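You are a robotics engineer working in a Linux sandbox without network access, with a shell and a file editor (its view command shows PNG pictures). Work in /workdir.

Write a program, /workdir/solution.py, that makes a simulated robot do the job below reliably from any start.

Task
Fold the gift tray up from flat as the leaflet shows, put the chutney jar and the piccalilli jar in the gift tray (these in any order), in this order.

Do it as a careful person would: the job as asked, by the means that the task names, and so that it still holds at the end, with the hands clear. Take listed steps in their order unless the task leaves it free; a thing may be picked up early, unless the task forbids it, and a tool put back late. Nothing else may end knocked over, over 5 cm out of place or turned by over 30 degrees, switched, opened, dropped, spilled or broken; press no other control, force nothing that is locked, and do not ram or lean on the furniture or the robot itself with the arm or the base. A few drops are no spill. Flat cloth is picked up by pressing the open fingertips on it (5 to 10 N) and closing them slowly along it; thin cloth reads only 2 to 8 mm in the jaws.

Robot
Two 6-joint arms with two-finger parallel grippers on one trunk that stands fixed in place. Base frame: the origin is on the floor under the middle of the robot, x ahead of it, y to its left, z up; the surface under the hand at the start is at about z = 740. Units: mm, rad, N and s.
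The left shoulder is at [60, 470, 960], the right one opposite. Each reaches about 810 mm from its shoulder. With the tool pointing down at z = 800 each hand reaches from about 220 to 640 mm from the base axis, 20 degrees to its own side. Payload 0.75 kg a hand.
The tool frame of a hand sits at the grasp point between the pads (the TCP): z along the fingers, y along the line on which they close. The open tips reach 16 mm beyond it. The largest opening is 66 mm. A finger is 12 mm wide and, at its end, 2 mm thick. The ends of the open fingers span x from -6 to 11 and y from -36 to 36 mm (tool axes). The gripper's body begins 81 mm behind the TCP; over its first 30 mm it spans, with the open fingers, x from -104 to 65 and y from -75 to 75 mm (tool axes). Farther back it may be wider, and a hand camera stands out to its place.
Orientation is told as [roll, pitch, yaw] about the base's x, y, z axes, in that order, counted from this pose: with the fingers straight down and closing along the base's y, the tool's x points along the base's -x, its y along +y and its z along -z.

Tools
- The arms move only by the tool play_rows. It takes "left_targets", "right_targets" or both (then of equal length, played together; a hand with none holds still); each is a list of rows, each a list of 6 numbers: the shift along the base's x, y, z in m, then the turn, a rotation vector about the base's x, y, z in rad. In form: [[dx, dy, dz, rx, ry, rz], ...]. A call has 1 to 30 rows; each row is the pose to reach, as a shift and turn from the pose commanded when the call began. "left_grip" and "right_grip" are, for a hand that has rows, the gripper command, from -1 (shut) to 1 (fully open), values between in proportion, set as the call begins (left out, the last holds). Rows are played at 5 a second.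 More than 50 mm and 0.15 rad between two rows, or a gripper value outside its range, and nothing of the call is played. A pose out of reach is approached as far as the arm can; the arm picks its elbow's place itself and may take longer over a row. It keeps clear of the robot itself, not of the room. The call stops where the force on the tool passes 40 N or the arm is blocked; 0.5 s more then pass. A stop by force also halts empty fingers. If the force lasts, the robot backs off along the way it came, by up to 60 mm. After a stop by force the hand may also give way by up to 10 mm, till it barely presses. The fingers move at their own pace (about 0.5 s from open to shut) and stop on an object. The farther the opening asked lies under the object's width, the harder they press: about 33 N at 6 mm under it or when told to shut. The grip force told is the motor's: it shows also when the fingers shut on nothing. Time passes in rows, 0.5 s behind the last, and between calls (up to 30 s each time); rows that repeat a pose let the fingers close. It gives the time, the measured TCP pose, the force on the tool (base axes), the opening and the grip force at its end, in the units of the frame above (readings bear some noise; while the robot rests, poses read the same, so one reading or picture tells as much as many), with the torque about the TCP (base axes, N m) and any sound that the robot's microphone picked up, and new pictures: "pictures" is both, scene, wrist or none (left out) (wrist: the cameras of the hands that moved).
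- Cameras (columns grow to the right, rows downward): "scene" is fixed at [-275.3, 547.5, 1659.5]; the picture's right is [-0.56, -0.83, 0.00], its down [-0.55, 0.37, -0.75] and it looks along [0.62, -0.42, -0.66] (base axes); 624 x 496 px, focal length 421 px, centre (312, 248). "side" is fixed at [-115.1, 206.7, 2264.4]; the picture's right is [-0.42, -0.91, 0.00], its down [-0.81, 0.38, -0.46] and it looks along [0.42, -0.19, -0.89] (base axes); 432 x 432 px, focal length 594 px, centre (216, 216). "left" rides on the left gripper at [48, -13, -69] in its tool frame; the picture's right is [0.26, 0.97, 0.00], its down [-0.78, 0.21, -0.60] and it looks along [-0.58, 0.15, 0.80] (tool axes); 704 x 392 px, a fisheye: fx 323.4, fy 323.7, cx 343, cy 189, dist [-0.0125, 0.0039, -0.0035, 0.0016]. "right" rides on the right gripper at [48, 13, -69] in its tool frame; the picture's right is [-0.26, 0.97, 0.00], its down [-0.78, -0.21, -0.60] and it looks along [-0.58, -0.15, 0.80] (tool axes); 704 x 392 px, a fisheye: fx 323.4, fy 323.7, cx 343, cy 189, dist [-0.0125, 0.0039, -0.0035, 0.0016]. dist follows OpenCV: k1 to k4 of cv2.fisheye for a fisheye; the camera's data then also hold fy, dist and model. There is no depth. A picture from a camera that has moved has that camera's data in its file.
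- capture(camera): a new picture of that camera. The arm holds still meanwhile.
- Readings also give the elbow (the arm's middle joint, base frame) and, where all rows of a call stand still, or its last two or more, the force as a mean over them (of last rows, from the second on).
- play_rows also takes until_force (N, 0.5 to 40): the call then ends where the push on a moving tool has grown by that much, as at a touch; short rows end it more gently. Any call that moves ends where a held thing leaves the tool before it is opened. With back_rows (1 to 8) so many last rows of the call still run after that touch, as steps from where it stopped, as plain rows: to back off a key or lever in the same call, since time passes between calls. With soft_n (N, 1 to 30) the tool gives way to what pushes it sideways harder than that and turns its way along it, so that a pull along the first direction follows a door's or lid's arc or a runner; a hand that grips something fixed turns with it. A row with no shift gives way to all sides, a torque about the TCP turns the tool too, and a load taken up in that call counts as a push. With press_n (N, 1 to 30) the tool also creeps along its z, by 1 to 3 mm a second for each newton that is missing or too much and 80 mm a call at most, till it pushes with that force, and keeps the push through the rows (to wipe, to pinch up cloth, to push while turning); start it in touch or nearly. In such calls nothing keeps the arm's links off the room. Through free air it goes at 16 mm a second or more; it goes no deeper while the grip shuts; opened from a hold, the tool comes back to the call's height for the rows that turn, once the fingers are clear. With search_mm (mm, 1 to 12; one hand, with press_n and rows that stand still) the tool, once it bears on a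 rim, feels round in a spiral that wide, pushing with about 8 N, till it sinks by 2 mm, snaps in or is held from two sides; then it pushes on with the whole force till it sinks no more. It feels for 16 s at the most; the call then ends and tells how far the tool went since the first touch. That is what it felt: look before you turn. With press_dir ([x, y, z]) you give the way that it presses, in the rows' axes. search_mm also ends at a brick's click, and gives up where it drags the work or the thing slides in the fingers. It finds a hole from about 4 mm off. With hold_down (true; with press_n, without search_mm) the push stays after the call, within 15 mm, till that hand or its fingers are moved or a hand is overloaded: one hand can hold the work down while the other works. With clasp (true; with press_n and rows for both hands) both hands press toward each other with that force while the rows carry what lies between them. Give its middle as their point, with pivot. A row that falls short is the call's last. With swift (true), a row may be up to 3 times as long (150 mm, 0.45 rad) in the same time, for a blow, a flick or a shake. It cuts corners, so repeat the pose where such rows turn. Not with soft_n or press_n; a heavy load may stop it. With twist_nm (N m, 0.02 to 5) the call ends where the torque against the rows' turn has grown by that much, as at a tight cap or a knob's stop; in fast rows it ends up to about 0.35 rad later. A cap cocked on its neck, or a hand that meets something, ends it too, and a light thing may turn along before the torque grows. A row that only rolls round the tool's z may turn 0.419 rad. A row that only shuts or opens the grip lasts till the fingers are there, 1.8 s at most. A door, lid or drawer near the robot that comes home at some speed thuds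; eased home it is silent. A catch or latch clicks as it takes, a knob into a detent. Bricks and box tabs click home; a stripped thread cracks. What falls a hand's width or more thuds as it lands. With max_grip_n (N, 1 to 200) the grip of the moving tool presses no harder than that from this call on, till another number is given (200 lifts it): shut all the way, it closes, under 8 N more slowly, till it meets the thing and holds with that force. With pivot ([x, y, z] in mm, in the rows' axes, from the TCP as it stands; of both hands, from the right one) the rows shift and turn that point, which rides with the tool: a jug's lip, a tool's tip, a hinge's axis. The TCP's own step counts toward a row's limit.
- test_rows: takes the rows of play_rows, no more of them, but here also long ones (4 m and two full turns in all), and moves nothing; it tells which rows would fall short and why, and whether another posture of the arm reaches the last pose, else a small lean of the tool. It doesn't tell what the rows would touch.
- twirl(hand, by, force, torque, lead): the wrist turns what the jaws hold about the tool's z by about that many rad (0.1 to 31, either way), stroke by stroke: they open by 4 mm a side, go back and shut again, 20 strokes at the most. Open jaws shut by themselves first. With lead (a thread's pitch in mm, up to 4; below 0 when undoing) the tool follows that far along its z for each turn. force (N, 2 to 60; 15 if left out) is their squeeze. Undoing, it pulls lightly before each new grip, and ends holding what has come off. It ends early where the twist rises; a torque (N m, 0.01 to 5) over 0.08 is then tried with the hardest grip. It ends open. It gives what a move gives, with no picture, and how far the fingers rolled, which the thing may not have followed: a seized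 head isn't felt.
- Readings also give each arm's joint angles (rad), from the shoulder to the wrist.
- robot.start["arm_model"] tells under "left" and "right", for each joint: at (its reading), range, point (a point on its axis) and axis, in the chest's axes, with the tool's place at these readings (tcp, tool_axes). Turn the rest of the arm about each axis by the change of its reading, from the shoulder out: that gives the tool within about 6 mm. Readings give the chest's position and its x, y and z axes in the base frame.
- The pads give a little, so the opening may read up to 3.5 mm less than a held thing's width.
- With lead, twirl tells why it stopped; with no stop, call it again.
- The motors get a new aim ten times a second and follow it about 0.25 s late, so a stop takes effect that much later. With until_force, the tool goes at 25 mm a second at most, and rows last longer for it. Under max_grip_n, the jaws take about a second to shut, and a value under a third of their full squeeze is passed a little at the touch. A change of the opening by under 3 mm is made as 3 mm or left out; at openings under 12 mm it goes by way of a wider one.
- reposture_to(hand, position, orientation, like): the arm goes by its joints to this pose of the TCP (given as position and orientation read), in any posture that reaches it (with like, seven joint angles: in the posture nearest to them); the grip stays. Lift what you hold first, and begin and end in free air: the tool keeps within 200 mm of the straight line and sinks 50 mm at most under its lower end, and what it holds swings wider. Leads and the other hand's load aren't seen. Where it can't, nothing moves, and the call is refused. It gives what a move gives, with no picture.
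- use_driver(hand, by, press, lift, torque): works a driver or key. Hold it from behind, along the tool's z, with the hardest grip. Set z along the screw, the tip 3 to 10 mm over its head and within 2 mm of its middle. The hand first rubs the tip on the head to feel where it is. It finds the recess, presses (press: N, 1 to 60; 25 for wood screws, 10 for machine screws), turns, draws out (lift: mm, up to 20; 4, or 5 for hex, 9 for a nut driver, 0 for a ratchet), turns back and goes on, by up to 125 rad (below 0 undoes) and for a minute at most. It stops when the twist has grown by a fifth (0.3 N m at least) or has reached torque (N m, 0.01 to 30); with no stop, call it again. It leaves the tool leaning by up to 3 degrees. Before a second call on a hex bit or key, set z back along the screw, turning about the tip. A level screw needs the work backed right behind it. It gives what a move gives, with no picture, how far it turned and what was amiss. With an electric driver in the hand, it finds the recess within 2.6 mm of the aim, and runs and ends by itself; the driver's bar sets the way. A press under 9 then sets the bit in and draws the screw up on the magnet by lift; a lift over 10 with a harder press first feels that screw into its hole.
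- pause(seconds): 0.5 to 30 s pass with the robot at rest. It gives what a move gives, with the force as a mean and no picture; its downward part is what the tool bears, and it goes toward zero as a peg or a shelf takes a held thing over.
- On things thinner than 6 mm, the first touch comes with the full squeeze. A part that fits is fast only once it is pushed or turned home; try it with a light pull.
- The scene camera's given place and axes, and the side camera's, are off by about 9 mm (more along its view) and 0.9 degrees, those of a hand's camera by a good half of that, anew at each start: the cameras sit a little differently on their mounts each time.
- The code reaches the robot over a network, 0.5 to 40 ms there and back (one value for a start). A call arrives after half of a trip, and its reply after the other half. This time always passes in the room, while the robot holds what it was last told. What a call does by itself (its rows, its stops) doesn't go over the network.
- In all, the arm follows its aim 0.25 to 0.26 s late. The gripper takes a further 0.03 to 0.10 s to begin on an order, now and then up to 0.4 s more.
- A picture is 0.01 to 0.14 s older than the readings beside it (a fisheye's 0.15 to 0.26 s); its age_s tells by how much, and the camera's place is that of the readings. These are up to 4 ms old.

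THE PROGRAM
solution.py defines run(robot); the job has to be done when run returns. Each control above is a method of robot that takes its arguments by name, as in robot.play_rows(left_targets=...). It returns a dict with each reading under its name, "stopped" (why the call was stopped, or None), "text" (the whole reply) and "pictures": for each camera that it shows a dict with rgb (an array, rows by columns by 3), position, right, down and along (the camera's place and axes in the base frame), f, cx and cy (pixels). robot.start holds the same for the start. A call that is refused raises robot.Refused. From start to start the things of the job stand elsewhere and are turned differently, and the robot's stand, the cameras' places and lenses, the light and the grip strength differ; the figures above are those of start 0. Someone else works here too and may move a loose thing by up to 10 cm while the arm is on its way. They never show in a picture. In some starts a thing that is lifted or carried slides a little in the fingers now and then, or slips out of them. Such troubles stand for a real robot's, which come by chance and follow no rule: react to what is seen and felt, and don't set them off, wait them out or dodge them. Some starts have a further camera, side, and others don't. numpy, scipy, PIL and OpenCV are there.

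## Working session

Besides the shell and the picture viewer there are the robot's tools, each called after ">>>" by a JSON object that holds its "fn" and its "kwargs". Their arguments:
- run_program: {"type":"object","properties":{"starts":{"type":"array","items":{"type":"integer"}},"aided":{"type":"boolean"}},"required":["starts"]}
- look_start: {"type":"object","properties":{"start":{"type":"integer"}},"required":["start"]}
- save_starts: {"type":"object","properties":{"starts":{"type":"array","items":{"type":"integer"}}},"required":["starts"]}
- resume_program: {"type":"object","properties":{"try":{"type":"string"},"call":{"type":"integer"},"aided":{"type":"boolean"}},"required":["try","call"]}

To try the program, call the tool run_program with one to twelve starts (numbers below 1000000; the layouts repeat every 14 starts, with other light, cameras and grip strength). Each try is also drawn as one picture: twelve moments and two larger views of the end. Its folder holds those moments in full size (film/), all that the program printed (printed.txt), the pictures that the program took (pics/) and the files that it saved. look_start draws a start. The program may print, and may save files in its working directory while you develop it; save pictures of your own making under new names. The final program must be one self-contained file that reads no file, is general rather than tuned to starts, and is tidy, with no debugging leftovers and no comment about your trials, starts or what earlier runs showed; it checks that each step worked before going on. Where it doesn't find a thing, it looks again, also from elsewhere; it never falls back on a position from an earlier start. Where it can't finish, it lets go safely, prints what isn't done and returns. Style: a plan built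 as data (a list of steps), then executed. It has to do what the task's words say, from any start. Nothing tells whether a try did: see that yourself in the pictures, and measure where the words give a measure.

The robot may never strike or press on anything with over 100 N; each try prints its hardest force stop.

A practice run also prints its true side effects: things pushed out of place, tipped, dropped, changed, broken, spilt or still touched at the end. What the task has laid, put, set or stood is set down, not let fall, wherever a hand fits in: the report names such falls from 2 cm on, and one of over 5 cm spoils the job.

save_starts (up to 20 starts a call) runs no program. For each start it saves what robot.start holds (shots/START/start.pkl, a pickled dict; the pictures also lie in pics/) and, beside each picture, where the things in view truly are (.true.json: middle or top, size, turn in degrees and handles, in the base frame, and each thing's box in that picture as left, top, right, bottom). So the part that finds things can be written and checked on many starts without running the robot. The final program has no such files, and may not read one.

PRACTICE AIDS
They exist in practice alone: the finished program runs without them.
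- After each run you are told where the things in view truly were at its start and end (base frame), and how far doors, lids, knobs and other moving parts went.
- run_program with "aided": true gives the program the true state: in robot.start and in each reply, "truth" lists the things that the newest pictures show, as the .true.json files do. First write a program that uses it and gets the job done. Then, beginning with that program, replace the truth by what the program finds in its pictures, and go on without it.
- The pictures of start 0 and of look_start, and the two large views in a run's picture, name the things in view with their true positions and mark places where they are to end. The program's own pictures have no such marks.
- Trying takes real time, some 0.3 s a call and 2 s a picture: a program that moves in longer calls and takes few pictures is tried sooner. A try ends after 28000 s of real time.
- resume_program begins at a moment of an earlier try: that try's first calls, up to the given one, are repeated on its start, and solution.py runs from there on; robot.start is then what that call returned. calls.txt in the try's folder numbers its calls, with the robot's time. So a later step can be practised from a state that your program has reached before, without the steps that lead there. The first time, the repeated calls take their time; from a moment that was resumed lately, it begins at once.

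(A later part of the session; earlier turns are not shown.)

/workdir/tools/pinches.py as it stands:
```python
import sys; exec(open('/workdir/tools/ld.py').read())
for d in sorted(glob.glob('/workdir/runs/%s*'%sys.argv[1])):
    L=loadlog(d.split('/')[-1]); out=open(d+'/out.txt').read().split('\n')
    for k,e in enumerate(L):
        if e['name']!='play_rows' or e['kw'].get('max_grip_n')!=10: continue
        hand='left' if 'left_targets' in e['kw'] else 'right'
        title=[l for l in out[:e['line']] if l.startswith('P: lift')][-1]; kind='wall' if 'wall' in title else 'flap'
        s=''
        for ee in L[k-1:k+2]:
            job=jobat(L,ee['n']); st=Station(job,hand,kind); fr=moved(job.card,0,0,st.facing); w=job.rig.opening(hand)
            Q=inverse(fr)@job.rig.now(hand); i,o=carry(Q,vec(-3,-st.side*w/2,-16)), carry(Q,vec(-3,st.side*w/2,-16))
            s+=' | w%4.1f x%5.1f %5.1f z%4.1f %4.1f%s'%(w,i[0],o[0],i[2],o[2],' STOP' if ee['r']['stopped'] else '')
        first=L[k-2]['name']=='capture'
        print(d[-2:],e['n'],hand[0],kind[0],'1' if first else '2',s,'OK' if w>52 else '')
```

>>> {"fn": "run_program", "kwargs": {"starts": [42,43,44,46,48,49,51,53], "aided": true}}

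```text
start 42: the program ran to its end; ended at 258 s after 87 calls; force stops 0; side effects: none; picture: runs/034_start42/film.png
truly, at the start (base frame, mm): gift tray middle [451.0, -65.0, 741.0], turned 98.0 degrees; chutney jar middle [680.0, 243.0, 762.0], turned 179.0 degrees; gift tray inside top [447.0, -65.0, 742.0], turned 98.0 degrees; piccalilli jar middle [333.0, -403.0, 762.0], turned -117.0 degrees; gift tray right back ear middle [357.0, 32.0, 741.0], turned to -0.0 degrees (shut 90.0, open 0.0); gift tray right inner wall middle [429.0, 102.0, 741.0], turned to -0.0 degrees (shut 90.0, open 0.0); gift tray left inner wall middle [473.0, -232.0, 741.0], turned to -0.0 degrees (shut 90.0, open 0.0); gift tray right wall top middle [433.0, 74.0, 741.0], turned to -0.0 degrees (shut 90.0, open 0.0); gift tray right outer wall middle [436.0, 46.0, 741.0], turned to 0.0 degrees (shut 90.0, open 0.0); gift tray left wall top middle [469.0, -204.0, 741.0], turned to -0.0 degrees (shut 90.0, open 0.0); gift tray left outer wall middle [466.0, -176.0, 741.0], turned to 0.0 degrees (shut 90.0, open 0.0); gift tray back wall middle [370.0, -76.0, 741.0], turned to -0.0 degrees (shut 90.0, open 0.0); gift tray left back ear middle [385.0, -182.0, 741.0], turned to 0.0 degrees (shut 90.0, open 0.0); gift tray right front ear middle [517.0, 53.0, 741.0], turned to -0.0 degrees (shut 90.0, open 0.0); gift tray left front ear middle [545.0, -161.0, 741.0], turned to -0.0 degrees (shut 90.0, open 0.0); gift tray front wall middle [532.0, -54.0, 741.0], turned to -0.0 degrees (shut 90.0, open 0.0)
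truly, at the end (base frame, mm): gift tray middle [359.0, 17.0, 741.0], turned 31.0 degrees; chutney jar middle [500.0, 431.0, 762.0], turned 179.0 degrees; gift tray inside top [357.0, 21.0, 742.0], turned 31.0 degrees; piccalilli jar middle [333.0, -403.0, 762.0], turned -117.0 degrees; gift tray right back ear middle [410.0, 142.0, 741.0], turned to 0.2 degrees (shut 90.0, open 0.0); gift tray left front ear middle [300.0, -94.0, 764.0], turned to -0.8 degrees (shut 90.0, open 0.0); gift tray front wall middle [392.0, -39.0, 765.0], turned to 68.4 degrees (shut 90.0, open 0.0); gift tray back wall middle [317.0, 88.0, 741.0], turned to 0.0 degrees (shut 90.0, open 0.0); gift tray right outer wall middle [455.0, 75.0, 741.0], turned to 0.2 degrees (shut 90.0, open 0.0); gift tray right wall top middle [479.0, 89.0, 741.0], turned to 0.3 degrees (shut 90.0, open 0.0); gift tray right inner wall middle [503.0, 103.0, 741.0], turned to 0.1 degrees (shut 90.0, open 0.0); gift tray left outer wall middle [263.0, -40.0, 741.0], turned to 0.1 degrees (shut 90.0, open 0.0); gift tray right front ear middle [485.0, 17.0, 764.0], turned to -0.8 degrees (shut 90.0, open 0.0); gift tray left wall top middle [238.0, -54.0, 741.0], turned to 0.1 degrees (shut 90.0, open 0.0); gift tray left inner wall middle [214.0, -69.0, 741.0], turned to 0.1 degrees (shut 90.0, open 0.0); gift tray left back ear middle [225.0, 31.0, 741.0], turned to 0.3 degrees (shut 90.0, open 0.0)
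truly, parts that move: gift tray right back ear turns from 90 (shut) to 0 (open) degrees: -0 at the start, -0 to 0.3 on the way, 0.2 at the end; gift tray right inner wall turns from 90 (shut) to 0 (open) degrees: -0 at the start, -0 to 0.2 on the way, 0.1 at the end; gift tray left inner wall turns from 90 (shut) to 0 (open) degrees: -0 at the start, -0 to 0.1 on the way, 0.1 at the end; gift tray right wall top turns from 90 (shut) to 0 (open) degrees: -0 at the start, -0 to 0.6 on the way, 0.3 at the end; gift tray right outer wall turns from 90 (shut) to 0 (open) degrees: 0 at the start, 0 to 0.2 on the way, 0.2 at the end; gift tray left wall top turns from 90 (shut) to 0 (open) degrees: -0 at the start, -0 to 0.1 on the way, 0.1 at the end; gift tray left outer wall turns from 90 (shut) to 0 (open) degrees: 0 at the start, 0 to 0.3 on the way, 0.1 at the end; gift tray back wall turns from 90 (shut) to 0 (open) degrees: -0 at the start, -0 to 0.1 on the way, 0 at the end
P: Not done: raise the long wall on the right; turn a long wall to the left hand; lift the

start 43: the program ran to its end; ended at 618 s after 261 calls; force stops 1, the hardest at 48 N; side effects: none; picture: runs/034_start43/film.png
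truly, at the start (base frame, mm): gift tray middle [417.0, 4.0, 741.0], turned -123.0 degrees; chutney jar middle [358.0, 240.0, 762.0], turned -173.0 degrees; gift tray inside top [421.0, 2.0, 742.0], turned -123.0 degrees; piccalilli jar middle [450.0, -316.0, 762.0], turned 27.0 degrees; gift tray front wall middle [348.0, 49.0, 741.0], turned to -0.0 degrees (shut 90.0, open 0.0); gift tray left front ear middle [409.0, 138.0, 741.0], turned to -0.0 degrees (shut 90.0, open 0.0); gift tray left outer wall middle [478.0, 98.0, 741.0], turned to 0.0 degrees (shut 90.0, open 0.0); gift tray left wall top middle [494.0, 121.0, 741.0], turned to -0.0 degrees (shut 90.0, open 0.0); gift tray right front ear middle [291.0, -43.0, 741.0], turned to -0.0 degrees (shut 90.0, open 0.0); gift tray left inner wall middle [509.0, 145.0, 741.0], turned to -0.0 degrees (shut 90.0, open 0.0); gift tray right inner wall middle [326.0, -137.0, 741.0], turned to -0.0 degrees (shut 90.0, open 0.0); gift tray right wall top middle [341.0, -114.0, 741.0], turned to -0.0 degrees (shut 90.0, open 0.0); gift tray right outer wall middle [356.0, -90.0, 741.0], turned to 0.0 degrees (shut 90.0, open 0.0); gift tray back wall middle [486.0, -41.0, 741.0], turned to -0.0 degrees (shut 90.0, open 0.0); gift tray left back ear middle [544.0, 50.0, 741.0], turned to 0.0 degrees (shut 90.0, open 0.0); gift tray right back ear middle [426.0, -130.0, 741.0], turned to -0.0 degrees (shut 90.0, open 0.0)
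truly, at the end (base frame, mm): gift tray middle [382.0, 0.0, 741.0], turned 92.0 degrees; chutney jar middle [377.0, 38.0, 764.0], turned 107.0 degrees; gift tray inside top [378.0, 0.0, 742.0], turned 92.0 degrees; piccalilli jar middle [381.0, -36.0, 764.0], turned 107.0 degrees; gift tray right wall top middle [380.0, 84.0, 793.0], turned to 88.7 degrees (shut 90.0, open 0.0); gift tray left wall top middle [385.0, -84.0, 793.0], turned to 89.6 degrees (shut 90.0, open 0.0); gift tray right outer wall middle [380.0, 86.0, 767.0], turned to 89.5 degrees (shut 90.0, open 0.0); gift tray left outer wall middle [385.0, -86.0, 767.0], turned to 89.5 degrees (shut 90.0, open 0.0); gift tray right inner wall middle [380.0, 81.0, 767.0], turned to 91.7 degrees (shut 90.0, open 0.0); gift tray left inner wall middle [385.0, -81.0, 767.0], turned to 90.6 degrees (shut 90.0, open 0.0); gift tray right front ear middle [412.0, 85.0, 766.0], turned to 89.5 degrees (shut 90.0, open 0.0); gift tray right back ear middle [348.0, 83.0, 766.0], turned to 89.5 degrees (shut 90.0, open 0.0); gift tray left back ear middle [353.0, -85.0, 766.0], turned to 89.5 degrees (shut 90.0, open 0.0); gift tray left front ear middle [417.0, -83.0, 766.0], turned to 89.5 degrees (shut 90.0, open 0.0); gift tray front wall middle [439.0, 2.0, 767.0], turned to 89.3 degrees (shut 90.0, open 0.0); gift tray back wall middle [326.0, -2.0, 767.0], turned to 89.3 degrees (shut 90.0, open 0.0)
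truly, parts that move: gift tray front wall turns from 90 (shut) to 0 (open) degrees: -0 at the start, -0.1 to 148.5 on the way, 89.3 at the end; gift tray left front ear turns from 90 (shut) to 0 (open) degrees: -0 at the start, -26.9 to 155.9 on the way, 89.5 at the end; gift tray left outer wall turns from 90 (shut) to 0 (open) degrees: 0 at the start, -0.2 to 90.6 on the way, 89.5 at the end; gift tray left wall top turns from 90 (shut) to 0 (open) degrees: -0 at the start, -0 to 102.4 on the way, 89.6 at the end; gift tray right front ear turns from 90 (shut) to 0 (open) degrees: -0 at the start, -26.9 to 157.4 on the way, 89.5 at the end; gift tray left inner wall turns from 90 (shut) to 0 (open) degrees: -0 at the start, -0.5 to 106.2 on the way, 90.6 at the end; gift tray right inner wall turns from 90 (shut) to 0 (open) degrees: -0 at the start, -0.2 to 98.7 on the way, 91.7 at the end; gift tray right wall top turns from 90 (shut) to 0 (open) degrees: -0 at the start, -0 to 103.7 on the way, 88.7 at the end
P: The tray is folded and holds both jars.

start 44: the program ran to its end; ended at 713 s after 307 calls; force stops 2, the hardest at 40 N; side effects: none; picture: runs/034_start44/film.png
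truly, at the start (base frame, mm): gift tray middle [474.0, 33.0, 741.0], turned 91.0 degrees; chutney jar middle [283.0, 237.0, 762.0], turned -19.0 degrees; gift tray inside top [470.0, 33.0, 742.0], turned 91.0 degrees; piccalilli jar middle [439.0, -322.0, 762.0], turned -104.0 degrees; gift tray right back ear middle [391.0, 139.0, 741.0], turned to -0.0 degrees (shut 90.0, open 0.0); gift tray back wall middle [392.0, 32.0, 741.0], turned to -0.0 degrees (shut 90.0, open 0.0); gift tray right outer wall middle [471.0, 145.0, 741.0], turned to 0.0 degrees (shut 90.0, open 0.0); gift tray right wall top middle [471.0, 174.0, 741.0], turned to -0.0 degrees (shut 90.0, open 0.0); gift tray right inner wall middle [470.0, 201.0, 741.0], turned to -0.0 degrees (shut 90.0, open 0.0); gift tray left back ear middle [395.0, -76.0, 741.0], turned to 0.0 degrees (shut 90.0, open 0.0); gift tray right front ear middle [552.0, 143.0, 741.0], turned to -0.0 degrees (shut 90.0, open 0.0); gift tray left wall top middle [477.0, -107.0, 741.0], turned to -0.0 degrees (shut 90.0, open 0.0); gift tray left inner wall middle [477.0, -135.0, 741.0], turned to -0.0 degrees (shut 90.0, open 0.0); gift tray left outer wall middle [476.0, -79.0, 741.0], turned to 0.0 degrees (shut 90.0, open 0.0); gift tray front wall middle [556.0, 35.0, 741.0], turned to -0.0 degrees (shut 90.0, open 0.0); gift tray left front ear middle [556.0, -73.0, 741.0], turned to -0.0 degrees (shut 90.0, open 0.0)
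truly, at the end (base frame, mm): gift tray middle [381.0, -5.0, 741.0], turned -88.0 degrees; chutney jar middle [381.0, 29.0, 764.0], turned -99.0 degrees; gift tray inside top [385.0, -5.0, 742.0], turned -88.0 degrees; piccalilli jar middle [382.0, -38.0, 764.0], turned -20.0 degrees; gift tray right wall top middle [384.0, -88.0, 793.0], turned to 88.4 degrees (shut 90.0, open 0.0); gift tray left wall top middle [378.0, 79.0, 793.0], turned to 89.1 degrees (shut 90.0, open 0.0); gift tray right outer wall middle [384.0, -91.0, 767.0], turned to 89.5 degrees (shut 90.0, open 0.0); gift tray right inner wall middle [384.0, -86.0, 768.0], turned to 91.7 degrees (shut 90.0, open 0.0); gift tray right front ear middle [352.0, -89.0, 766.0], turned to 89.5 degrees (shut 90.0, open 0.0); gift tray left outer wall middle [378.0, 81.0, 767.0], turned to 89.5 degrees (shut 90.0, open 0.0); gift tray left inner wall middle [379.0, 77.0, 767.0], turned to 91.3 degrees (shut 90.0, open 0.0); gift tray right back ear middle [416.0, -87.0, 765.0], turned to 89.5 degrees (shut 90.0, open 0.0); gift tray left back ear middle [410.0, 80.0, 765.0], turned to 89.5 degrees (shut 90.0, open 0.0); gift tray left front ear middle [347.0, 78.0, 766.0], turned to 89.5 degrees (shut 90.0, open 0.0); gift tray front wall middle [325.0, -7.0, 767.0], turned to 89.3 degrees (shut 90.0, open 0.0); gift tray back wall middle [437.0, -3.0, 767.0], turned to 90.1 degrees (shut 90.0, open 0.0)
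truly, parts that move: gift tray right back ear turns from 90 (shut) to 0 (open) degrees: -0 at the start, -29.4 to 155.9 on the way, 89.5 at the end; gift tray back wall turns from 90 (shut) to 0 (open) degrees: -0 at the start, -0.1 to 150.3 on the way, 90.1 at the end; gift tray right outer wall turns from 90 (shut) to 0 (open) degrees: 0 at the start, -0.2 to 90.6 on the way, 89.5 at the end; gift tray right wall top turns from 90 (shut) to 0 (open) degrees: -0 at the start, -0.1 to 102.7 on the way, 88.4 at the end; gift tray right inner wall turns from 90 (shut) to 0 (open) degrees: -0 at the start, -0.5 to 106.4 on the way, 91.7 at the end; gift tray left back ear turns from 90 (shut) to 0 (open) degrees: 0 at the start, -29.4 to 158.4 on the way, 89.5 at the end; gift tray right front ear turns from 90 (shut) to 0 (open) degrees: -0 at the start, -22.1 to 156.5 on the way, 89.5 at the end; gift tray left wall top turns from 90 (shut) to 0 (open) degrees: -0 at the start, -0 to 103.7 on the way, 89.1 at the end
P: The tray is folded and holds both jars.

start 46: the program ran to its end; ended at 583 s after 242 calls; force stops 0; side effects: none; picture: runs/034_start46/film.png
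truly, at the start (base frame, mm): gift tray middle [349.0, -135.0, 741.0], turned 5.0 degrees; chutney jar middle [310.0, 237.0, 762.0], turned -15.0 degrees; gift tray inside top [349.0, -131.0, 742.0], turned 5.0 degrees; piccalilli jar middle [361.0, -379.0, 762.0], turned -94.0 degrees; gift tray front wall middle [357.0, -217.0, 741.0], turned to -0.0 degrees (shut 90.0, open 0.0); gift tray right front ear middle [464.0, -205.0, 741.0], turned to -0.0 degrees (shut 90.0, open 0.0); gift tray left front ear middle [249.0, -225.0, 741.0], turned to -0.0 degrees (shut 90.0, open 0.0); gift tray right outer wall middle [461.0, -125.0, 741.0], turned to 0.0 degrees (shut 90.0, open 0.0); gift tray right wall top middle [489.0, -122.0, 741.0], turned to -0.0 degrees (shut 90.0, open 0.0); gift tray back wall middle [342.0, -53.0, 741.0], turned to -0.0 degrees (shut 90.0, open 0.0); gift tray right inner wall middle [517.0, -120.0, 741.0], turned to -0.0 degrees (shut 90.0, open 0.0); gift tray left back ear middle [235.0, -65.0, 741.0], turned to 0.0 degrees (shut 90.0, open 0.0); gift tray left outer wall middle [238.0, -145.0, 741.0], turned to 0.0 degrees (shut 90.0, open 0.0); gift tray left wall top middle [210.0, -148.0, 741.0], turned to -0.0 degrees (shut 90.0, open 0.0); gift tray right back ear middle [449.0, -45.0, 741.0], turned to -0.0 degrees (shut 90.0, open 0.0); gift tray left inner wall middle [182.0, -150.0, 741.0], turned to -0.0 degrees (shut 90.0, open 0.0)
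truly, at the end (base frame, mm): gift tray middle [378.0, -16.0, 741.0], turned -92.0 degrees; chutney jar middle [375.0, 18.0, 764.0], turned -99.0 degrees; gift tray inside top [382.0, -17.0, 742.0], turned -92.0 degrees; piccalilli jar middle [374.0, -50.0, 764.0], turned -13.0 degrees; gift tray right wall top middle [375.0, -100.0, 793.0], turned to 88.6 degrees (shut 90.0, open 0.0); gift tray right outer wall middle [375.0, -102.0, 767.0], turned to 89.5 degrees (shut 90.0, open 0.0); gift tray left wall top middle [381.0, 67.0, 793.0], turned to 88.9 degrees (shut 90.0, open 0.0); gift tray right inner wall middle [375.0, -98.0, 768.0], turned to 91.5 degrees (shut 90.0, open 0.0); gift tray right front ear middle [343.0, -99.0, 766.0], turned to 89.5 degrees (shut 90.0, open 0.0); gift tray right back ear middle [407.0, -101.0, 766.0], turned to 89.5 degrees (shut 90.0, open 0.0); gift tray left outer wall middle [381.0, 69.0, 767.0], turned to 89.5 degrees (shut 90.0, open 0.0); gift tray left inner wall middle [381.0, 65.0, 767.0], turned to 91.5 degrees (shut 90.0, open 0.0); gift tray left front ear middle [349.0, 68.0, 766.0], turned to 89.5 degrees (shut 90.0, open 0.0); gift tray left back ear middle [412.0, 66.0, 766.0], turned to 89.5 degrees (shut 90.0, open 0.0); gift tray front wall middle [321.0, -15.0, 767.0], turned to 89.0 degrees (shut 90.0, open 0.0); gift tray back wall middle [434.0, -18.0, 767.0], turned to 89.3 degrees (shut 90.0, open 0.0)
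truly, parts that move: gift tray front wall turns from 90 (shut) to 0 (open) degrees: -0 at the start, -0.1 to 148 on the way, 89 at the end; gift tray right front ear turns from 90 (shut) to 0 (open) degrees: -0 at the start, -25.3 to 158.1 on the way, 89.5 at the end; gift tray left front ear turns from 90 (shut) to 0 (open) degrees: -0 at the start, -25.3 to 162.4 on the way, 89.5 at the end; gift tray right outer wall turns from 90 (shut) to 0 (open) degrees: 0 at the start, -0.2 to 90.6 on the way, 89.5 at the end; gift tray right wall top turns from 90 (shut) to 0 (open) degrees: -0 at the start, -0.1 to 103.3 on the way, 88.6 at the end; gift tray back wall turns from 90 (shut) to 0 (open) degrees: -0 at the start, -0.1 to 149.2 on the way, 89.3 at the end; gift tray right inner wall turns from 90 (shut) to 0 (open) degrees: -0 at the start, -0.3 to 105.5 on the way, 91.5 at the end; gift tray left back ear turns from 90 (shut) to 0 (open) degrees: 0 at the start, -27.7 to 158.3 on the way, 89.5 at the end
P: The tray is folded and holds both jars.

start 48: the program ran to its end; ended at 608 s after 248 calls; force stops 0; side effects: none; picture: runs/034_start48/film.png
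truly, at the start (base frame, mm): gift tray middle [372.0, -61.0, 741.0], turned -24.0 degrees; chutney jar middle [451.0, 257.0, 762.0], turned -40.0 degrees; gift tray inside top [374.0, -58.0, 742.0], turned -24.0 degrees; piccalilli jar middle [547.0, -341.0, 762.0], turned 119.0 degrees; gift tray left back ear middle [306.0, 56.0, 741.0], turned to 0.0 degrees (shut 90.0, open 0.0); gift tray back wall middle [405.0, 14.0, 741.0], turned to -0.0 degrees (shut 90.0, open 0.0); gift tray left outer wall middle [270.0, -16.0, 741.0], turned to 0.0 degrees (shut 90.0, open 0.0); gift tray left wall top middle [244.0, -5.0, 741.0], turned to -0.0 degrees (shut 90.0, open 0.0); gift tray left inner wall middle [218.0, 6.0, 741.0], turned to -0.0 degrees (shut 90.0, open 0.0); gift tray right back ear middle [503.0, -31.0, 741.0], turned to -0.0 degrees (shut 90.0, open 0.0); gift tray left front ear middle [241.0, -92.0, 741.0], turned to -0.0 degrees (shut 90.0, open 0.0); gift tray front wall middle [339.0, -137.0, 741.0], turned to -0.0 degrees (shut 90.0, open 0.0); gift tray right outer wall middle [475.0, -106.0, 741.0], turned to 0.0 degrees (shut 90.0, open 0.0); gift tray right wall top middle [501.0, -118.0, 741.0], turned to -0.0 degrees (shut 90.0, open 0.0); gift tray right inner wall middle [526.0, -129.0, 741.0], turned to -0.0 degrees (shut 90.0, open 0.0); gift tray right front ear middle [439.0, -178.0, 741.0], turned to -0.0 degrees (shut 90.0, open 0.0)
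truly, at the end (base frame, mm): gift tray middle [381.0, -3.0, 741.0], turned -90.0 degrees; chutney jar middle [379.0, 31.0, 764.0], turned -121.0 degrees; gift tray inside top [385.0, -3.0, 742.0], turned -90.0 degrees; piccalilli jar middle [376.0, -36.0, 764.0], turned -171.0 degrees; gift tray left wall top middle [381.0, 81.0, 793.0], turned to 90.0 degrees (shut 90.0, open 0.0); gift tray right wall top middle [381.0, -87.0, 793.0], turned to 88.7 degrees (shut 90.0, open 0.0); gift tray left outer wall middle [381.0, 83.0, 767.0], turned to 89.5 degrees (shut 90.0, open 0.0); gift tray left inner wall middle [381.0, 78.0, 767.0], turned to 90.4 degrees (shut 90.0, open 0.0); gift tray left front ear middle [349.0, 81.0, 766.0], turned to 89.5 degrees (shut 90.0, open 0.0); gift tray right outer wall middle [381.0, -89.0, 767.0], turned to 89.5 degrees (shut 90.0, open 0.0); gift tray right inner wall middle [381.0, -84.0, 767.0], turned to 91.4 degrees (shut 90.0, open 0.0); gift tray left back ear middle [413.0, 81.0, 766.0], turned to 89.5 degrees (shut 90.0, open 0.0); gift tray right front ear middle [349.0, -87.0, 766.0], turned to 89.5 degrees (shut 90.0, open 0.0); gift tray right back ear middle [413.0, -87.0, 766.0], turned to 89.5 degrees (shut 90.0, open 0.0); gift tray front wall middle [324.0, -3.0, 767.0], turned to 89.3 degrees (shut 90.0, open 0.0); gift tray back wall middle [437.0, -3.0, 767.0], turned to 89.3 degrees (shut 90.0, open 0.0)
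truly, parts that move: gift tray left back ear turns from 90 (shut) to 0 (open) degrees: 0 at the start, -20.1 to 157.4 on the way, 89.5 at the end; gift tray back wall turns from 90 (shut) to 0 (open) degrees: -0 at the start, -0.1 to 146.1 on the way, 89.3 at the end; gift tray left outer wall turns from 90 (shut) to 0 (open) degrees: 0 at the start, -0.2 to 90.6 on the way, 89.5 at the end; gift tray left wall top turns from 90 (shut) to 0 (open) degrees: -0 at the start, -0 to 103.8 on the way, 90 at the end; gift tray left inner wall turns from 90 (shut) to 0 (open) degrees: -0 at the start, -0 to 106.3 on the way, 90.4 at the end; gift tray right back ear turns from 90 (shut) to 0 (open) degrees: -0 at the start, -20.1 to 158.8 on the way, 89.5 at the end; gift tray left front ear turns from 90 (shut) to 0 (open) degrees: -0 at the start, -20.6 to 157.4 on the way, 89.5 at the end; gift tray front wall turns from 90 (shut) to 0 (open) degrees: -0 at the start, -0.1 to 146.3 on the way, 89.3 at the end
P: The tray is folded and holds both jars.

start 49: the program ran to its end; ended at 630 s after 268 calls; force stops 1, the hardest at 40 N; side effects: none; picture: runs/034_start49/film.png
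truly, at the start (base frame, mm): gift tray middle [424.0, 90.0, 741.0], turned 113.0 degrees; chutney jar middle [506.0, 296.0, 762.0], turned 12.0 degrees; gift tray inside top [420.0, 88.0, 742.0], turned 113.0 degrees; piccalilli jar middle [370.0, -298.0, 762.0], turned -43.0 degrees; gift tray right back ear middle [308.0, 158.0, 741.0], turned to -0.0 degrees (shut 90.0, open 0.0); gift tray left back ear middle [392.0, -41.0, 741.0], turned to 0.0 degrees (shut 90.0, open 0.0); gift tray right outer wall middle [380.0, 193.0, 741.0], turned to 0.0 degrees (shut 90.0, open 0.0); gift tray right wall top middle [369.0, 219.0, 741.0], turned to -0.0 degrees (shut 90.0, open 0.0); gift tray right inner wall middle [358.0, 244.0, 741.0], turned to -0.0 degrees (shut 90.0, open 0.0); gift tray back wall middle [348.0, 58.0, 741.0], turned to -0.0 degrees (shut 90.0, open 0.0); gift tray right front ear middle [456.0, 220.0, 741.0], turned to -0.0 degrees (shut 90.0, open 0.0); gift tray left outer wall middle [467.0, -14.0, 741.0], turned to 0.0 degrees (shut 90.0, open 0.0); gift tray left wall top middle [478.0, -40.0, 741.0], turned to -0.0 degrees (shut 90.0, open 0.0); gift tray left inner wall middle [489.0, -65.0, 741.0], turned to -0.0 degrees (shut 90.0, open 0.0); gift tray front wall middle [499.0, 121.0, 741.0], turned to -0.0 degrees (shut 90.0, open 0.0); gift tray left front ear middle [540.0, 21.0, 741.0], turned to -0.0 degrees (shut 90.0, open 0.0)
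truly, at the end (base frame, mm): gift tray middle [371.0, -1.0, 741.0], turned -89.0 degrees; chutney jar middle [371.0, 34.0, 764.0], turned -70.0 degrees; gift tray inside top [375.0, 0.0, 742.0], turned -89.0 degrees; piccalilli jar middle [374.0, -33.0, 764.0], turned 40.0 degrees; gift tray right wall top middle [373.0, -84.0, 793.0], turned to 88.4 degrees (shut 90.0, open 0.0); gift tray left wall top middle [369.0, 83.0, 793.0], turned to 89.3 degrees (shut 90.0, open 0.0); gift tray right outer wall middle [373.0, -87.0, 767.0], turned to 89.5 degrees (shut 90.0, open 0.0); gift tray right inner wall middle [373.0, -82.0, 768.0], turned to 91.7 degrees (shut 90.0, open 0.0); gift tray left outer wall middle [369.0, 85.0, 767.0], turned to 89.5 degrees (shut 90.0, open 0.0); gift tray right back ear middle [405.0, -83.0, 766.0], turned to 89.5 degrees (shut 90.0, open 0.0); gift tray right front ear middle [342.0, -85.0, 766.0], turned to 89.5 degrees (shut 90.0, open 0.0); gift tray left inner wall middle [369.0, 81.0, 767.0], turned to 91.1 degrees (shut 90.0, open 0.0); gift tray left back ear middle [401.0, 84.0, 766.0], turned to 89.5 degrees (shut 90.0, open 0.0); gift tray left front ear middle [337.0, 82.0, 766.0], turned to 89.5 degrees (shut 90.0, open 0.0); gift tray back wall middle [428.0, 1.0, 767.0], turned to 89.3 degrees (shut 90.0, open 0.0); gift tray front wall middle [315.0, -2.0, 767.0], turned to 89.3 degrees (shut 90.0, open 0.0)
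truly, parts that move: gift tray right back ear turns from 90 (shut) to 0 (open) degrees: -0 at the start, -22.8 to 158.3 on the way, 89.5 at the end; gift tray left back ear turns from 90 (shut) to 0 (open) degrees: 0 at the start, -22.8 to 154.8 on the way, 89.5 at the end; gift tray right outer wall turns from 90 (shut) to 0 (open) degrees: 0 at the start, -0.2 to 90.6 on the way, 89.5 at the end; gift tray right wall top turns from 90 (shut) to 0 (open) degrees: -0 at the start, -0 to 100.6 on the way, 88.4 at the end; gift tray right inner wall turns from 90 (shut) to 0 (open) degrees: -0 at the start, -0.6 to 108.4 on the way, 91.7 at the end; gift tray back wall turns from 90 (shut) to 0 (open) degrees: -0 at the start, -0 to 147.1 on the way, 89.3 at the end; gift tray right front ear turns from 90 (shut) to 0 (open) degrees: -0 at the start, -16.6 to 154.9 on the way, 89.5 at the end; gift tray left outer wall turns from 90 (shut) to 0 (open) degrees: 0 at the start, -0.2 to 90.5 on the way, 89.5 at the end
P: The tray is folded and holds both jars.

start 51: the program ran to its end; ended at 590 s after 239 calls; force stops 0; side effects: none; picture: runs/034_start51/film.png
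truly, at the start (base frame, mm): gift tray middle [444.0, -152.0, 741.0], turned 81.0 degrees; chutney jar middle [536.0, 233.0, 762.0], turned 99.0 degrees; gift tray inside top [440.0, -152.0, 742.0], turned 81.0 degrees; piccalilli jar middle [327.0, -512.0, 762.0], turned -21.0 degrees; gift tray right back ear middle [381.0, -34.0, 741.0], turned to -0.0 degrees (shut 90.0, open 0.0); gift tray right inner wall middle [470.0, 14.0, 741.0], turned to -0.0 degrees (shut 90.0, open 0.0); gift tray right wall top middle [466.0, -14.0, 741.0], turned to -0.0 degrees (shut 90.0, open 0.0); gift tray right outer wall middle [462.0, -42.0, 741.0], turned to 0.0 degrees (shut 90.0, open 0.0); gift tray back wall middle [363.0, -140.0, 741.0], turned to -0.0 degrees (shut 90.0, open 0.0); gift tray right front ear middle [540.0, -58.0, 741.0], turned to -0.0 degrees (shut 90.0, open 0.0); gift tray left back ear middle [348.0, -247.0, 741.0], turned to 0.0 degrees (shut 90.0, open 0.0); gift tray left inner wall middle [419.0, -319.0, 741.0], turned to -0.0 degrees (shut 90.0, open 0.0); gift tray left wall top middle [423.0, -291.0, 741.0], turned to -0.0 degrees (shut 90.0, open 0.0); gift tray left outer wall middle [427.0, -263.0, 741.0], turned to 0.0 degrees (shut 90.0, open 0.0); gift tray front wall middle [526.0, -165.0, 741.0], turned to -0.0 degrees (shut 90.0, open 0.0); gift tray left front ear middle [507.0, -271.0, 741.0], turned to -0.0 degrees (shut 90.0, open 0.0)
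truly, at the end (base frame, mm): gift tray middle [376.0, 3.0, 741.0], turned -91.0 degrees; chutney jar middle [371.0, 38.0, 764.0], turned 36.0 degrees; gift tray inside top [380.0, 3.0, 742.0], turned -91.0 degrees; piccalilli jar middle [374.0, -34.0, 764.0], turned 78.0 degrees; gift tray left wall top middle [376.0, 87.0, 793.0], turned to 89.5 degrees (shut 90.0, open 0.0); gift tray right wall top middle [375.0, -81.0, 793.0], turned to 89.5 degrees (shut 90.0, open 0.0); gift tray left outer wall middle [376.0, 89.0, 767.0], turned to 89.5 degrees (shut 90.0, open 0.0); gift tray left inner wall middle [376.0, 84.0, 767.0], turned to 90.9 degrees (shut 90.0, open 0.0); gift tray right outer wall middle [375.0, -83.0, 767.0], turned to 89.5 degrees (shut 90.0, open 0.0); gift tray right inner wall middle [375.0, -78.0, 767.0], turned to 90.6 degrees (shut 90.0, open 0.0); gift tray left front ear middle [345.0, 87.0, 766.0], turned to 89.5 degrees (shut 90.0, open 0.0); gift tray left back ear middle [408.0, 86.0, 766.0], turned to 89.5 degrees (shut 90.0, open 0.0); gift tray right back ear middle [406.0, -81.0, 766.0], turned to 89.5 degrees (shut 90.0, open 0.0); gift tray right front ear middle [343.0, -80.0, 766.0], turned to 89.5 degrees (shut 90.0, open 0.0); gift tray front wall middle [319.0, 4.0, 767.0], turned to 89.3 degrees (shut 90.0, open 0.0); gift tray back wall middle [432.0, 2.0, 767.0], turned to 89.3 degrees (shut 90.0, open 0.0)
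truly, parts that move: gift tray right back ear turns from 90 (shut) to 0 (open) degrees: -0 at the start, -26.2 to 158.7 on the way, 89.5 at the end; gift tray right inner wall turns from 90 (shut) to 0 (open) degrees: -0 at the start, -0.4 to 106.8 on the way, 90.6 at the end; gift tray right wall top turns from 90 (shut) to 0 (open) degrees: -0 at the start, -0 to 100.5 on the way, 89.5 at the end; gift tray right outer wall turns from 90 (shut) to 0 (open) degrees: 0 at the start, -0.2 to 90.5 on the way, 89.5 at the end; gift tray back wall turns from 90 (shut) to 0 (open) degrees: -0 at the start, -0.1 to 148.2 on the way, 89.3 at the end; gift tray right front ear turns from 90 (shut) to 0 (open) degrees: -0 at the start, -26.1 to 155.6 on the way, 89.5 at the end; gift tray left back ear turns from 90 (shut) to 0 (open) degrees: 0 at the start, -26.2 to 161.8 on the way, 89.5 at the end; gift tray left inner wall turns from 90 (shut) to 0 (open) degrees: -0 at the start, -0 to 107.2 on the way, 90.9 at the end
P: The tray is folded and holds both jars.

start 53: the program ran to its end; ended at 571 s after 237 calls; force stops 0; side effects: none; picture: runs/034_start53/film.png
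truly, at the start (base frame, mm): gift tray middle [401.0, -32.0, 741.0], turned 16.0 degrees; chutney jar middle [456.0, 213.0, 762.0], turned 161.0 degrees; gift tray inside top [400.0, -28.0, 742.0], turned 16.0 degrees; piccalilli jar middle [236.0, -280.0, 762.0], turned -87.0 degrees; gift tray back wall middle [379.0, 47.0, 741.0], turned to -0.0 degrees (shut 90.0, open 0.0); gift tray left back ear middle [276.0, 16.0, 741.0], turned to 0.0 degrees (shut 90.0, open 0.0); gift tray left front ear middle [320.0, -139.0, 741.0], turned to -0.0 degrees (shut 90.0, open 0.0); gift tray right back ear middle [483.0, 76.0, 741.0], turned to -0.0 degrees (shut 90.0, open 0.0); gift tray left outer wall middle [294.0, -63.0, 741.0], turned to 0.0 degrees (shut 90.0, open 0.0); gift tray left wall top middle [267.0, -71.0, 741.0], turned to -0.0 degrees (shut 90.0, open 0.0); gift tray front wall middle [424.0, -111.0, 741.0], turned to -0.0 degrees (shut 90.0, open 0.0); gift tray left inner wall middle [240.0, -78.0, 741.0], turned to -0.0 degrees (shut 90.0, open 0.0); gift tray right outer wall middle [509.0, -1.0, 741.0], turned to 0.0 degrees (shut 90.0, open 0.0); gift tray right wall top middle [536.0, 7.0, 741.0], turned to -0.0 degrees (shut 90.0, open 0.0); gift tray right inner wall middle [563.0, 15.0, 741.0], turned to -0.0 degrees (shut 90.0, open 0.0); gift tray right front ear middle [527.0, -79.0, 741.0], turned to -0.0 degrees (shut 90.0, open 0.0)
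truly, at the end (base frame, mm): gift tray middle [385.0, -9.0, 741.0], turned -92.0 degrees; chutney jar middle [383.0, 26.0, 764.0], turned 77.0 degrees; gift tray inside top [389.0, -9.0, 742.0], turned -92.0 degrees; piccalilli jar middle [381.0, -49.0, 764.0], turned 179.0 degrees; gift tray right wall top middle [382.0, -93.0, 793.0], turned to 90.3 degrees (shut 90.0, open 0.0); gift tray left wall top middle [388.0, 74.0, 793.0], turned to 90.6 degrees (shut 90.0, open 0.0); gift tray right outer wall middle [381.0, -95.0, 767.0], turned to 89.5 degrees (shut 90.0, open 0.0); gift tray right inner wall middle [382.0, -90.0, 767.0], turned to 89.8 degrees (shut 90.0, open 0.0); gift tray right front ear middle [350.0, -92.0, 766.0], turned to 89.5 degrees (shut 90.0, open 0.0); gift tray right back ear middle [413.0, -94.0, 766.0], turned to 89.5 degrees (shut 90.0, open 0.0); gift tray left outer wall middle [388.0, 77.0, 767.0], turned to 89.5 degrees (shut 90.0, open 0.0); gift tray left inner wall middle [388.0, 72.0, 767.0], turned to 89.8 degrees (shut 90.0, open 0.0); gift tray left front ear middle [356.0, 76.0, 766.0], turned to 89.5 degrees (shut 90.0, open 0.0); gift tray left back ear middle [420.0, 73.0, 766.0], turned to 89.5 degrees (shut 90.0, open 0.0); gift tray front wall middle [328.0, -7.0, 767.0], turned to 89.0 degrees (shut 90.0, open 0.0); gift tray back wall middle [441.0, -11.0, 767.0], turned to 89.3 degrees (shut 90.0, open 0.0)
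truly, parts that move: gift tray back wall turns from 90 (shut) to 0 (open) degrees: -0 at the start, -0.1 to 146.4 on the way, 89.3 at the end; gift tray left back ear turns from 90 (shut) to 0 (open) degrees: 0 at the start, -20.8 to 157.3 on the way, 89.5 at the end; gift tray left front ear turns from 90 (shut) to 0 (open) degrees: -0 at the start, -19 to 158 on the way, 89.5 at the end; gift tray right back ear turns from 90 (shut) to 0 (open) degrees: -0 at the start, -20.8 to 157.8 on the way, 89.5 at the end; gift tray left outer wall turns from 90 (shut) to 0 (open) degrees: 0 at the start, -0.2 to 90.6 on the way, 89.5 at the end; gift tray left wall top turns from 90 (shut) to 0 (open) degrees: -0 at the start, -0 to 103.8 on the way, 90.6 at the end; gift tray front wall turns from 90 (shut) to 0 (open) degrees: -0 at the start, -0.1 to 145.8 on the way, 89 at the end; gift tray left inner wall turns from 90 (shut) to 0 (open) degrees: -0 at the start, -0.2 to 107.1 on the way, 89.8 at the end
P: The tray is folded and holds both jars.
```

```bash
cd /workdir && mkdir -p keep && cat src/[a-k]_*.py > keep/v034.py
sed -n '/^## 5/,$p' runs/034_start42/out.txt | cut -c1-220; grep -n "^P:   \|FAIL\|!!" runs/034_start{43,44,46,48,49,51,53}/out.txt | cut -c1-170; for d in runs/034*; do echo $d $(grep "^P: [a-z]" $d/out.txt | sort | uniq -c | awk '$1>1' | sed 's/ *\([0-9]*\) P: /\1x /' | tr '\n' ';'); done
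```

```text
## 5 call 34 t=81
P: lift the edge of the long wall on the right
   L36 r ok 70 0.91 (364 0 30) err [-1.  -0.9  0.3] 
   L41 lr ok 260 1.00 (364 2 30) err [-1.  -0.8  0.6] W-=3
P: lift the edge of the long wall on the right
   L43 r ok 71 0.93 (364 2 30) err [-2.4 -1.6  0.6] 
   L47 lr ok 264 1.00 (362 7 30) err [-1.4 -0.8  0.6] W-=4
P: lift the edge of the long wall on the right
   L49 r ok 75 0.99 (362 7 30) err [-2.6 -1.2  0.5] 
   L54 lr ok 261 0.99 (361 9 30) err [-1.3 -1.2  0.7] W-=17
## 6 call 54 t=121
P: raise the long wall on the right
   L58 r ok 82 0.99 (362 8 30) err [-2.3 -0.4  0.5] 
   L65 lr ok 305 0.98 (361 9 30) err [-1.4 -0.4  0.5] W-=68
P: raise the long wall on the right
   L69 r ok 97 0.83 (360 10 30) err [-1.7 -1.8  0.4] 
   L76 lr ok 304 0.98 (360 11 30) err [-1.8 -0.6  0.4] W-=68
P: raise the long wall on the right
   L80 r ok 99 0.85 (360 11 30) err [-2.1 -0.6  0.4] 
   L87 lr ok 306 0.99 (359 12 30) err [-1.4 -0.3  0.3] W-=68
P: Not done: raise the long wall on the right; turn a long wall to the left hand; lift the edge of the long wall on the left; raise the long wall on the left; turn the tray's ends to the hands; lift the edge of the flap 
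runs/034_start43/out.txt:21:P:   stopped in row 9 (right hand): the force on the tool passed its limit at 48 N (the readings are from after the stop); the commanded pose 
runs/034_start43/out.txt:42:  !! hands 12 mm apart in call 68
runs/034_start43/out.txt:96:  !! hands 12 mm apart in call 212
runs/034_start44/out.txt:42:P:   stopped in row 5 (right hand): the force on the tool passed its limit at 40 N (the readings are from after the stop); the commanded pose 
runs/034_start44/out.txt:54:  !! hands 12 mm apart in call 99
runs/034_start44/out.txt:65:P:   stopped in row 5 (left hand): the force on the tool passed its limit at 40 N (the readings are from after the stop); the commanded pose i
runs/034_start48/out.txt:99:P:   the fingers shut on nothing
runs/034_start49/out.txt:27:P:   stopped in row 6 (left hand): the force on the tool passed its limit at 40 N (the readings are from after the stop); the commanded pose i
runs/034_start53/out.txt:51:  !! hands 11 mm apart in call 76
runs/034_start42 3x lift the edge of the long wall on the right;3x raise the long wall on the right;2x turn a long wall to the right hand;
runs/034_start43 2x clear the right jar out of the way;2x lift the edge of the flap on the left;2x lift the edge of the flap on the right;2x turn a long wall to the right hand;
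runs/034_start44 2x lift the edge of the flap on the right;4x lift the edge of the long wall on the left;6x lift the edge of the long wall on the right;2x turn a long wall to the right hand;
runs/034_start46 2x lift the edge of the flap on the left;
runs/034_start48 2x lift the edge of the flap on the right;2x put the right jar in the tray;3x turn a long wall to the right hand;
runs/034_start49 2x lift the edge of the flap on the left;2x lift the edge of the flap on the right;2x lift the edge of the long wall on the right;3x turn a long wall to the right hand;
runs/034_start51 4x lift the edge of the long wall on the left;2x turn a long wall to the right hand;
runs/034_start53 2x lift the edge of the flap on the left;2x lift the edge of the long wall on the left;
```

```bash
cd /workdir && python3 tools/pinches.py 034 | sed 's/ 1  |/ |/'
```

```text
42 38 r w | w65.9 x 45.8 111.6 z 1.1 -0.1 | w62.7 x 46.4 109.1 z 1.2  0.1 | w46.9 x 46.0  85.7 z 2.2 27.2 
42 45 r w | w65.4 x 46.2 111.5 z 1.2 -0.1 | w49.3 x 59.7 109.0 z 1.3 -0.2 | w53.1 x 39.7  92.6 z64.7 69.6 OK
42 51 r w | w65.9 x 46.0 111.9 z 1.0 -0.1 | w61.7 x 46.7 108.4 z 1.2 -0.1 | w55.9 x 49.0  96.0 z 2.4 32.7 OK
43 58 r w | w66.1 x 45.1 111.1 z 1.7  0.7 | w60.9 x 47.3 108.2 z 1.9  0.5 | w56.7 x 48.2  95.7 z 2.6 33.6 OK
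43 83 l w | w66.1 x 46.4 112.5 z 2.4  1.3 | w58.8 x 49.0 107.7 z 2.5  1.2 | w55.6 x 48.1  94.6 z 4.1 34.5 OK
43 108 r f | w65.5 x130.5 195.9 z 2.7  1.0 | w52.5 x141.9 194.3 z 2.6  1.0 | w56.3 x126.5 182.6 z68.5 73.4 OK
43 114 r f | w66.1 x132.7 198.8 z 2.2  1.9 | w60.2 x132.9 193.1 z 2.3  1.3 | w57.0 x130.6 177.3 z 3.0 35.6 OK
43 121 l f | w65.1 x131.4 196.5 z 3.0  1.5 | w51.8 x142.1 193.9 z 2.9  1.4 | w56.0 x127.0 182.8 z67.0 72.3 OK
43 127 l f | w66.1 x130.5 196.6 z 2.9  1.8 | w59.1 x134.4 193.5 z 3.1  1.6 | w55.6 x133.3 179.0 z 4.2 35.8 OK
44 50 r w | w66.1 x 46.0 112.1 z 1.1  0.0 | w61.9 x 46.7 108.6 z 1.3  0.1 | w44.8 x 46.8  84.6 z 2.1 26.1 
44 57 r w | w66.1 x 46.0 112.0 z 1.4 -0.3 | w57.1 x 51.6 108.6 z 1.3 -0.5 | w45.4 x 49.6  87.9 z 2.1 26.5 
44 64 r w | w65.3 x 44.7 110.0 z 1.6 -0.2 | w50.0 x 59.8 109.7 z 1.4 -0.5 | w54.2 x 40.5  94.5 z64.2 68.8 OK
44 70 r w | w65.7 x 45.4 111.1 z 1.0 -0.8 | w55.3 x 52.7 107.9 z 1.5 -0.3 | w51.7 x 53.7 105.2 z 1.5  5.5 STOP 
44 83 r w | w65.3 x 44.4 109.6 z 1.2 -0.6 | w53.5 x 55.3 108.7 z 1.3 -0.5 | w57.2 x 41.9  98.9 z64.9 69.9 OK
44 89 r w | w66.1 x 46.0 112.1 z 1.3  0.8 | w61.7 x 46.5 108.1 z 1.1 -0.2 | w56.0 x 48.1  94.7 z 2.2 33.1 OK
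44 114 l w | w66.1 x 45.7 111.7 z 2.2  1.1 | w61.9 x 46.2 108.0 z 2.3  1.0 | w47.3 x 45.9  85.8 z 3.3 28.7 
44 121 l w | w66.1 x 46.1 112.2 z 1.9  0.3 | w55.8 x 52.1 107.9 z 2.1  0.2 | w54.4 x 51.9 105.5 z 2.8 11.8 STOP OK
44 129 l w | w63.7 x 47.4 111.1 z 2.1  0.3 | w53.8 x 55.2 109.0 z 2.3  0.4 | w58.1 x 41.3  99.2 z66.4 71.2 OK
44 135 l w | w66.1 x 44.9 111.0 z 2.0  0.8 | w62.6 x 45.0 107.6 z 2.2  0.5 | w58.9 x 44.9  94.4 z 3.3 35.1 OK
44 160 r f | w65.0 x130.8 195.8 z 1.4 -0.4 | w54.2 x140.4 194.5 z 1.4 -0.4 | w58.0 x126.9 184.7 z66.3 71.5 OK
44 166 r f | w66.1 x130.1 196.2 z 1.2  0.1 | w62.8 x130.8 193.6 z 1.3 -0.1 | w58.5 x130.4 178.5 z 2.2 35.5 OK
44 173 l f | w66.1 x132.2 198.2 z 1.6  0.3 | w56.5 x136.0 192.5 z 1.9  0.1 | w52.7 x132.0 175.2 z 3.0 33.3 OK
46 45 r w | w66.0 x 44.7 110.7 z 2.7  0.9 | w62.6 x 45.4 108.0 z 2.8  0.8 | w57.1 x 47.5  95.5 z 3.7 34.7 OK
46 70 l w | w66.0 x 45.0 111.0 z 2.9  1.6 | w60.0 x 48.4 108.3 z 3.2  1.5 | w53.5 x 51.7  96.7 z 4.1 33.1 OK
46 95 r f | w66.0 x132.1 198.1 z 2.0  0.6 | w60.5 x132.5 192.9 z 2.2  0.3 | w56.2 x131.9 178.3 z 3.7 35.4 OK
46 102 l f | w64.8 x131.1 195.8 z 3.4  1.6 | w51.6 x142.4 193.9 z 3.4  1.6 | w55.7 x125.9 181.4 z67.0 71.9 OK
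46 108 l f | w65.0 x129.6 194.6 z 3.1  1.4 | w56.9 x137.1 194.0 z 3.2  1.5 | w53.5 x133.8 178.0 z 3.6 33.7 OK
48 42 r w | w65.9 x 45.7 111.6 z 1.4  0.0 | w62.6 x 46.5 109.0 z 1.4 -0.4 | w46.1 x 45.8  84.8 z 2.0 26.5 
48 67 l w | w65.9 x 46.1 112.0 z 0.9 -0.1 | w62.1 x 47.2 109.2 z 1.2 -0.1 | w57.4 x 48.3  96.4 z 1.8 33.2 OK
48 92 r f | w65.0 x130.6 195.5 z 1.4 -1.0 | w51.7 x143.5 195.1 z 1.1 -1.2 | w55.4 x127.6 182.8 z67.9 72.6 OK
48 98 r f | w65.9 x131.5 197.4 z 1.2 -0.4 | w59.4 x134.8 194.1 z 1.1 -1.0 | w55.7 x132.5 178.4 z 1.4 33.0 OK
48 105 l f | w65.3 x131.6 196.9 z 1.7  0.3 | w55.2 x138.7 193.8 z 2.0  0.4 | w52.5 x134.5 177.6 z 2.2 32.1 OK
49 57 r w | w66.0 x 44.7 110.7 z 0.6 -0.4 | w62.6 x 45.7 108.2 z 0.6 -0.8 | w45.2 x 45.4  83.4 z 1.7 26.1 
49 64 r w | w66.0 x 45.7 111.7 z 0.7 -0.8 | w59.2 x 50.1 109.3 z 0.8 -1.0 | w55.8 x 49.9  96.5 z 1.6 32.2 OK
49 89 l w | w66.0 x 44.9 110.9 z 2.0  0.7 | w63.2 x 45.3 108.5 z 1.6  0.1 | w59.8 x 44.8  95.0 z 2.7 35.2 OK
49 114 r f | w65.3 x131.5 196.7 z 0.5 -1.4 | w51.3 x142.7 194.0 z 0.8 -1.2 | w55.4 x126.8 181.9 z66.7 71.9 OK
49 120 r f | w66.0 x130.6 196.6 z 0.7 -0.5 | w62.2 x131.8 194.0 z 0.7 -1.1 | w58.1 x131.2 178.9 z 1.5 34.8 OK
49 127 l f | w66.0 x131.8 197.8 z 1.7  0.3 | w54.1 x138.8 192.8 z 1.9  0.2 | w58.1 x126.4 184.2 z66.9 72.4 OK
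49 133 l f | w66.0 x131.4 197.4 z 1.9  1.1 | w61.5 x131.5 193.0 z 1.9  0.5 | w57.8 x131.3 178.8 z 2.8 35.7 OK
51 22 r w | w65.9 x 44.6 110.5 z 2.0  0.7 | w62.5 x 45.3 107.7 z 2.3  0.4 | w58.1 x 46.1  94.9 z 3.5 35.0 OK
51 47 l w | w65.9 x 46.1 112.0 z 2.2  1.0 | w58.8 x 49.2 107.9 z 2.3  0.8 | w47.0 x 48.0  87.7 z 2.7 27.9 
51 54 l w | w65.5 x 45.0 110.5 z 2.2  0.7 | w51.1 x 58.4 109.5 z 2.3  0.7 | w55.1 x 42.4  97.3 z65.1 69.9 OK
51 67 l w | w65.9 x 47.5 113.4 z 2.3  1.4 | w54.8 x 53.1 107.8 z 2.4  0.9 | w58.5 x 40.7  99.0 z65.4 70.4 OK
51 73 l w | w65.9 x 45.7 111.6 z 2.1  1.3 | w62.2 x 46.1 108.3 z 2.1  1.1 | w58.1 x 46.5  95.4 z 2.6 34.0 OK
51 98 r f | w65.1 x129.8 194.9 z 2.1  0.4 | w59.9 x133.2 193.0 z 1.9  0.1 | w55.9 x133.1 179.2 z 3.1 34.7 OK
51 105 l f | w65.9 x131.4 197.3 z 2.7  1.4 | w57.0 x136.8 193.8 z 2.7  1.1 | w54.4 x134.7 179.7 z 3.2 33.9 OK
53 34 r w | w65.9 x 45.2 111.1 z 1.9  0.5 | w63.3 x 45.5 108.8 z 2.0  0.6 | w59.3 x 45.8  95.8 z 2.5 34.5 OK
53 59 l w | w65.7 x 47.7 113.4 z 2.1  1.1 | w60.0 x 48.1 108.0 z 2.3  0.7 | w47.9 x 47.1  87.5 z 3.3 29.1 
53 66 l w | w65.9 x 45.0 110.9 z 2.0  0.3 | w57.4 x 51.0 108.3 z 2.3  0.4 | w54.1 x 49.2  94.8 z 3.6 32.7 OK
53 91 r f | w65.2 x131.6 196.8 z 2.5  0.9 | w55.9 x138.3 194.1 z 2.7  0.9 | w52.8 x133.4 176.9 z 2.8 32.7 OK
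53 98 l f | w65.5 x132.3 197.7 z 1.8 -0.2 | w53.8 x141.1 194.9 z 1.9 -0.2 | w58.1 x128.2 186.1 z68.4 73.3 OK
53 104 l f | w65.9 x133.0 198.8 z 1.5  0.1 | w56.4 x136.5 192.9 z 1.8 -0.1 | w53.8 x132.1 176.6 z 3.0 33.2 OK
```

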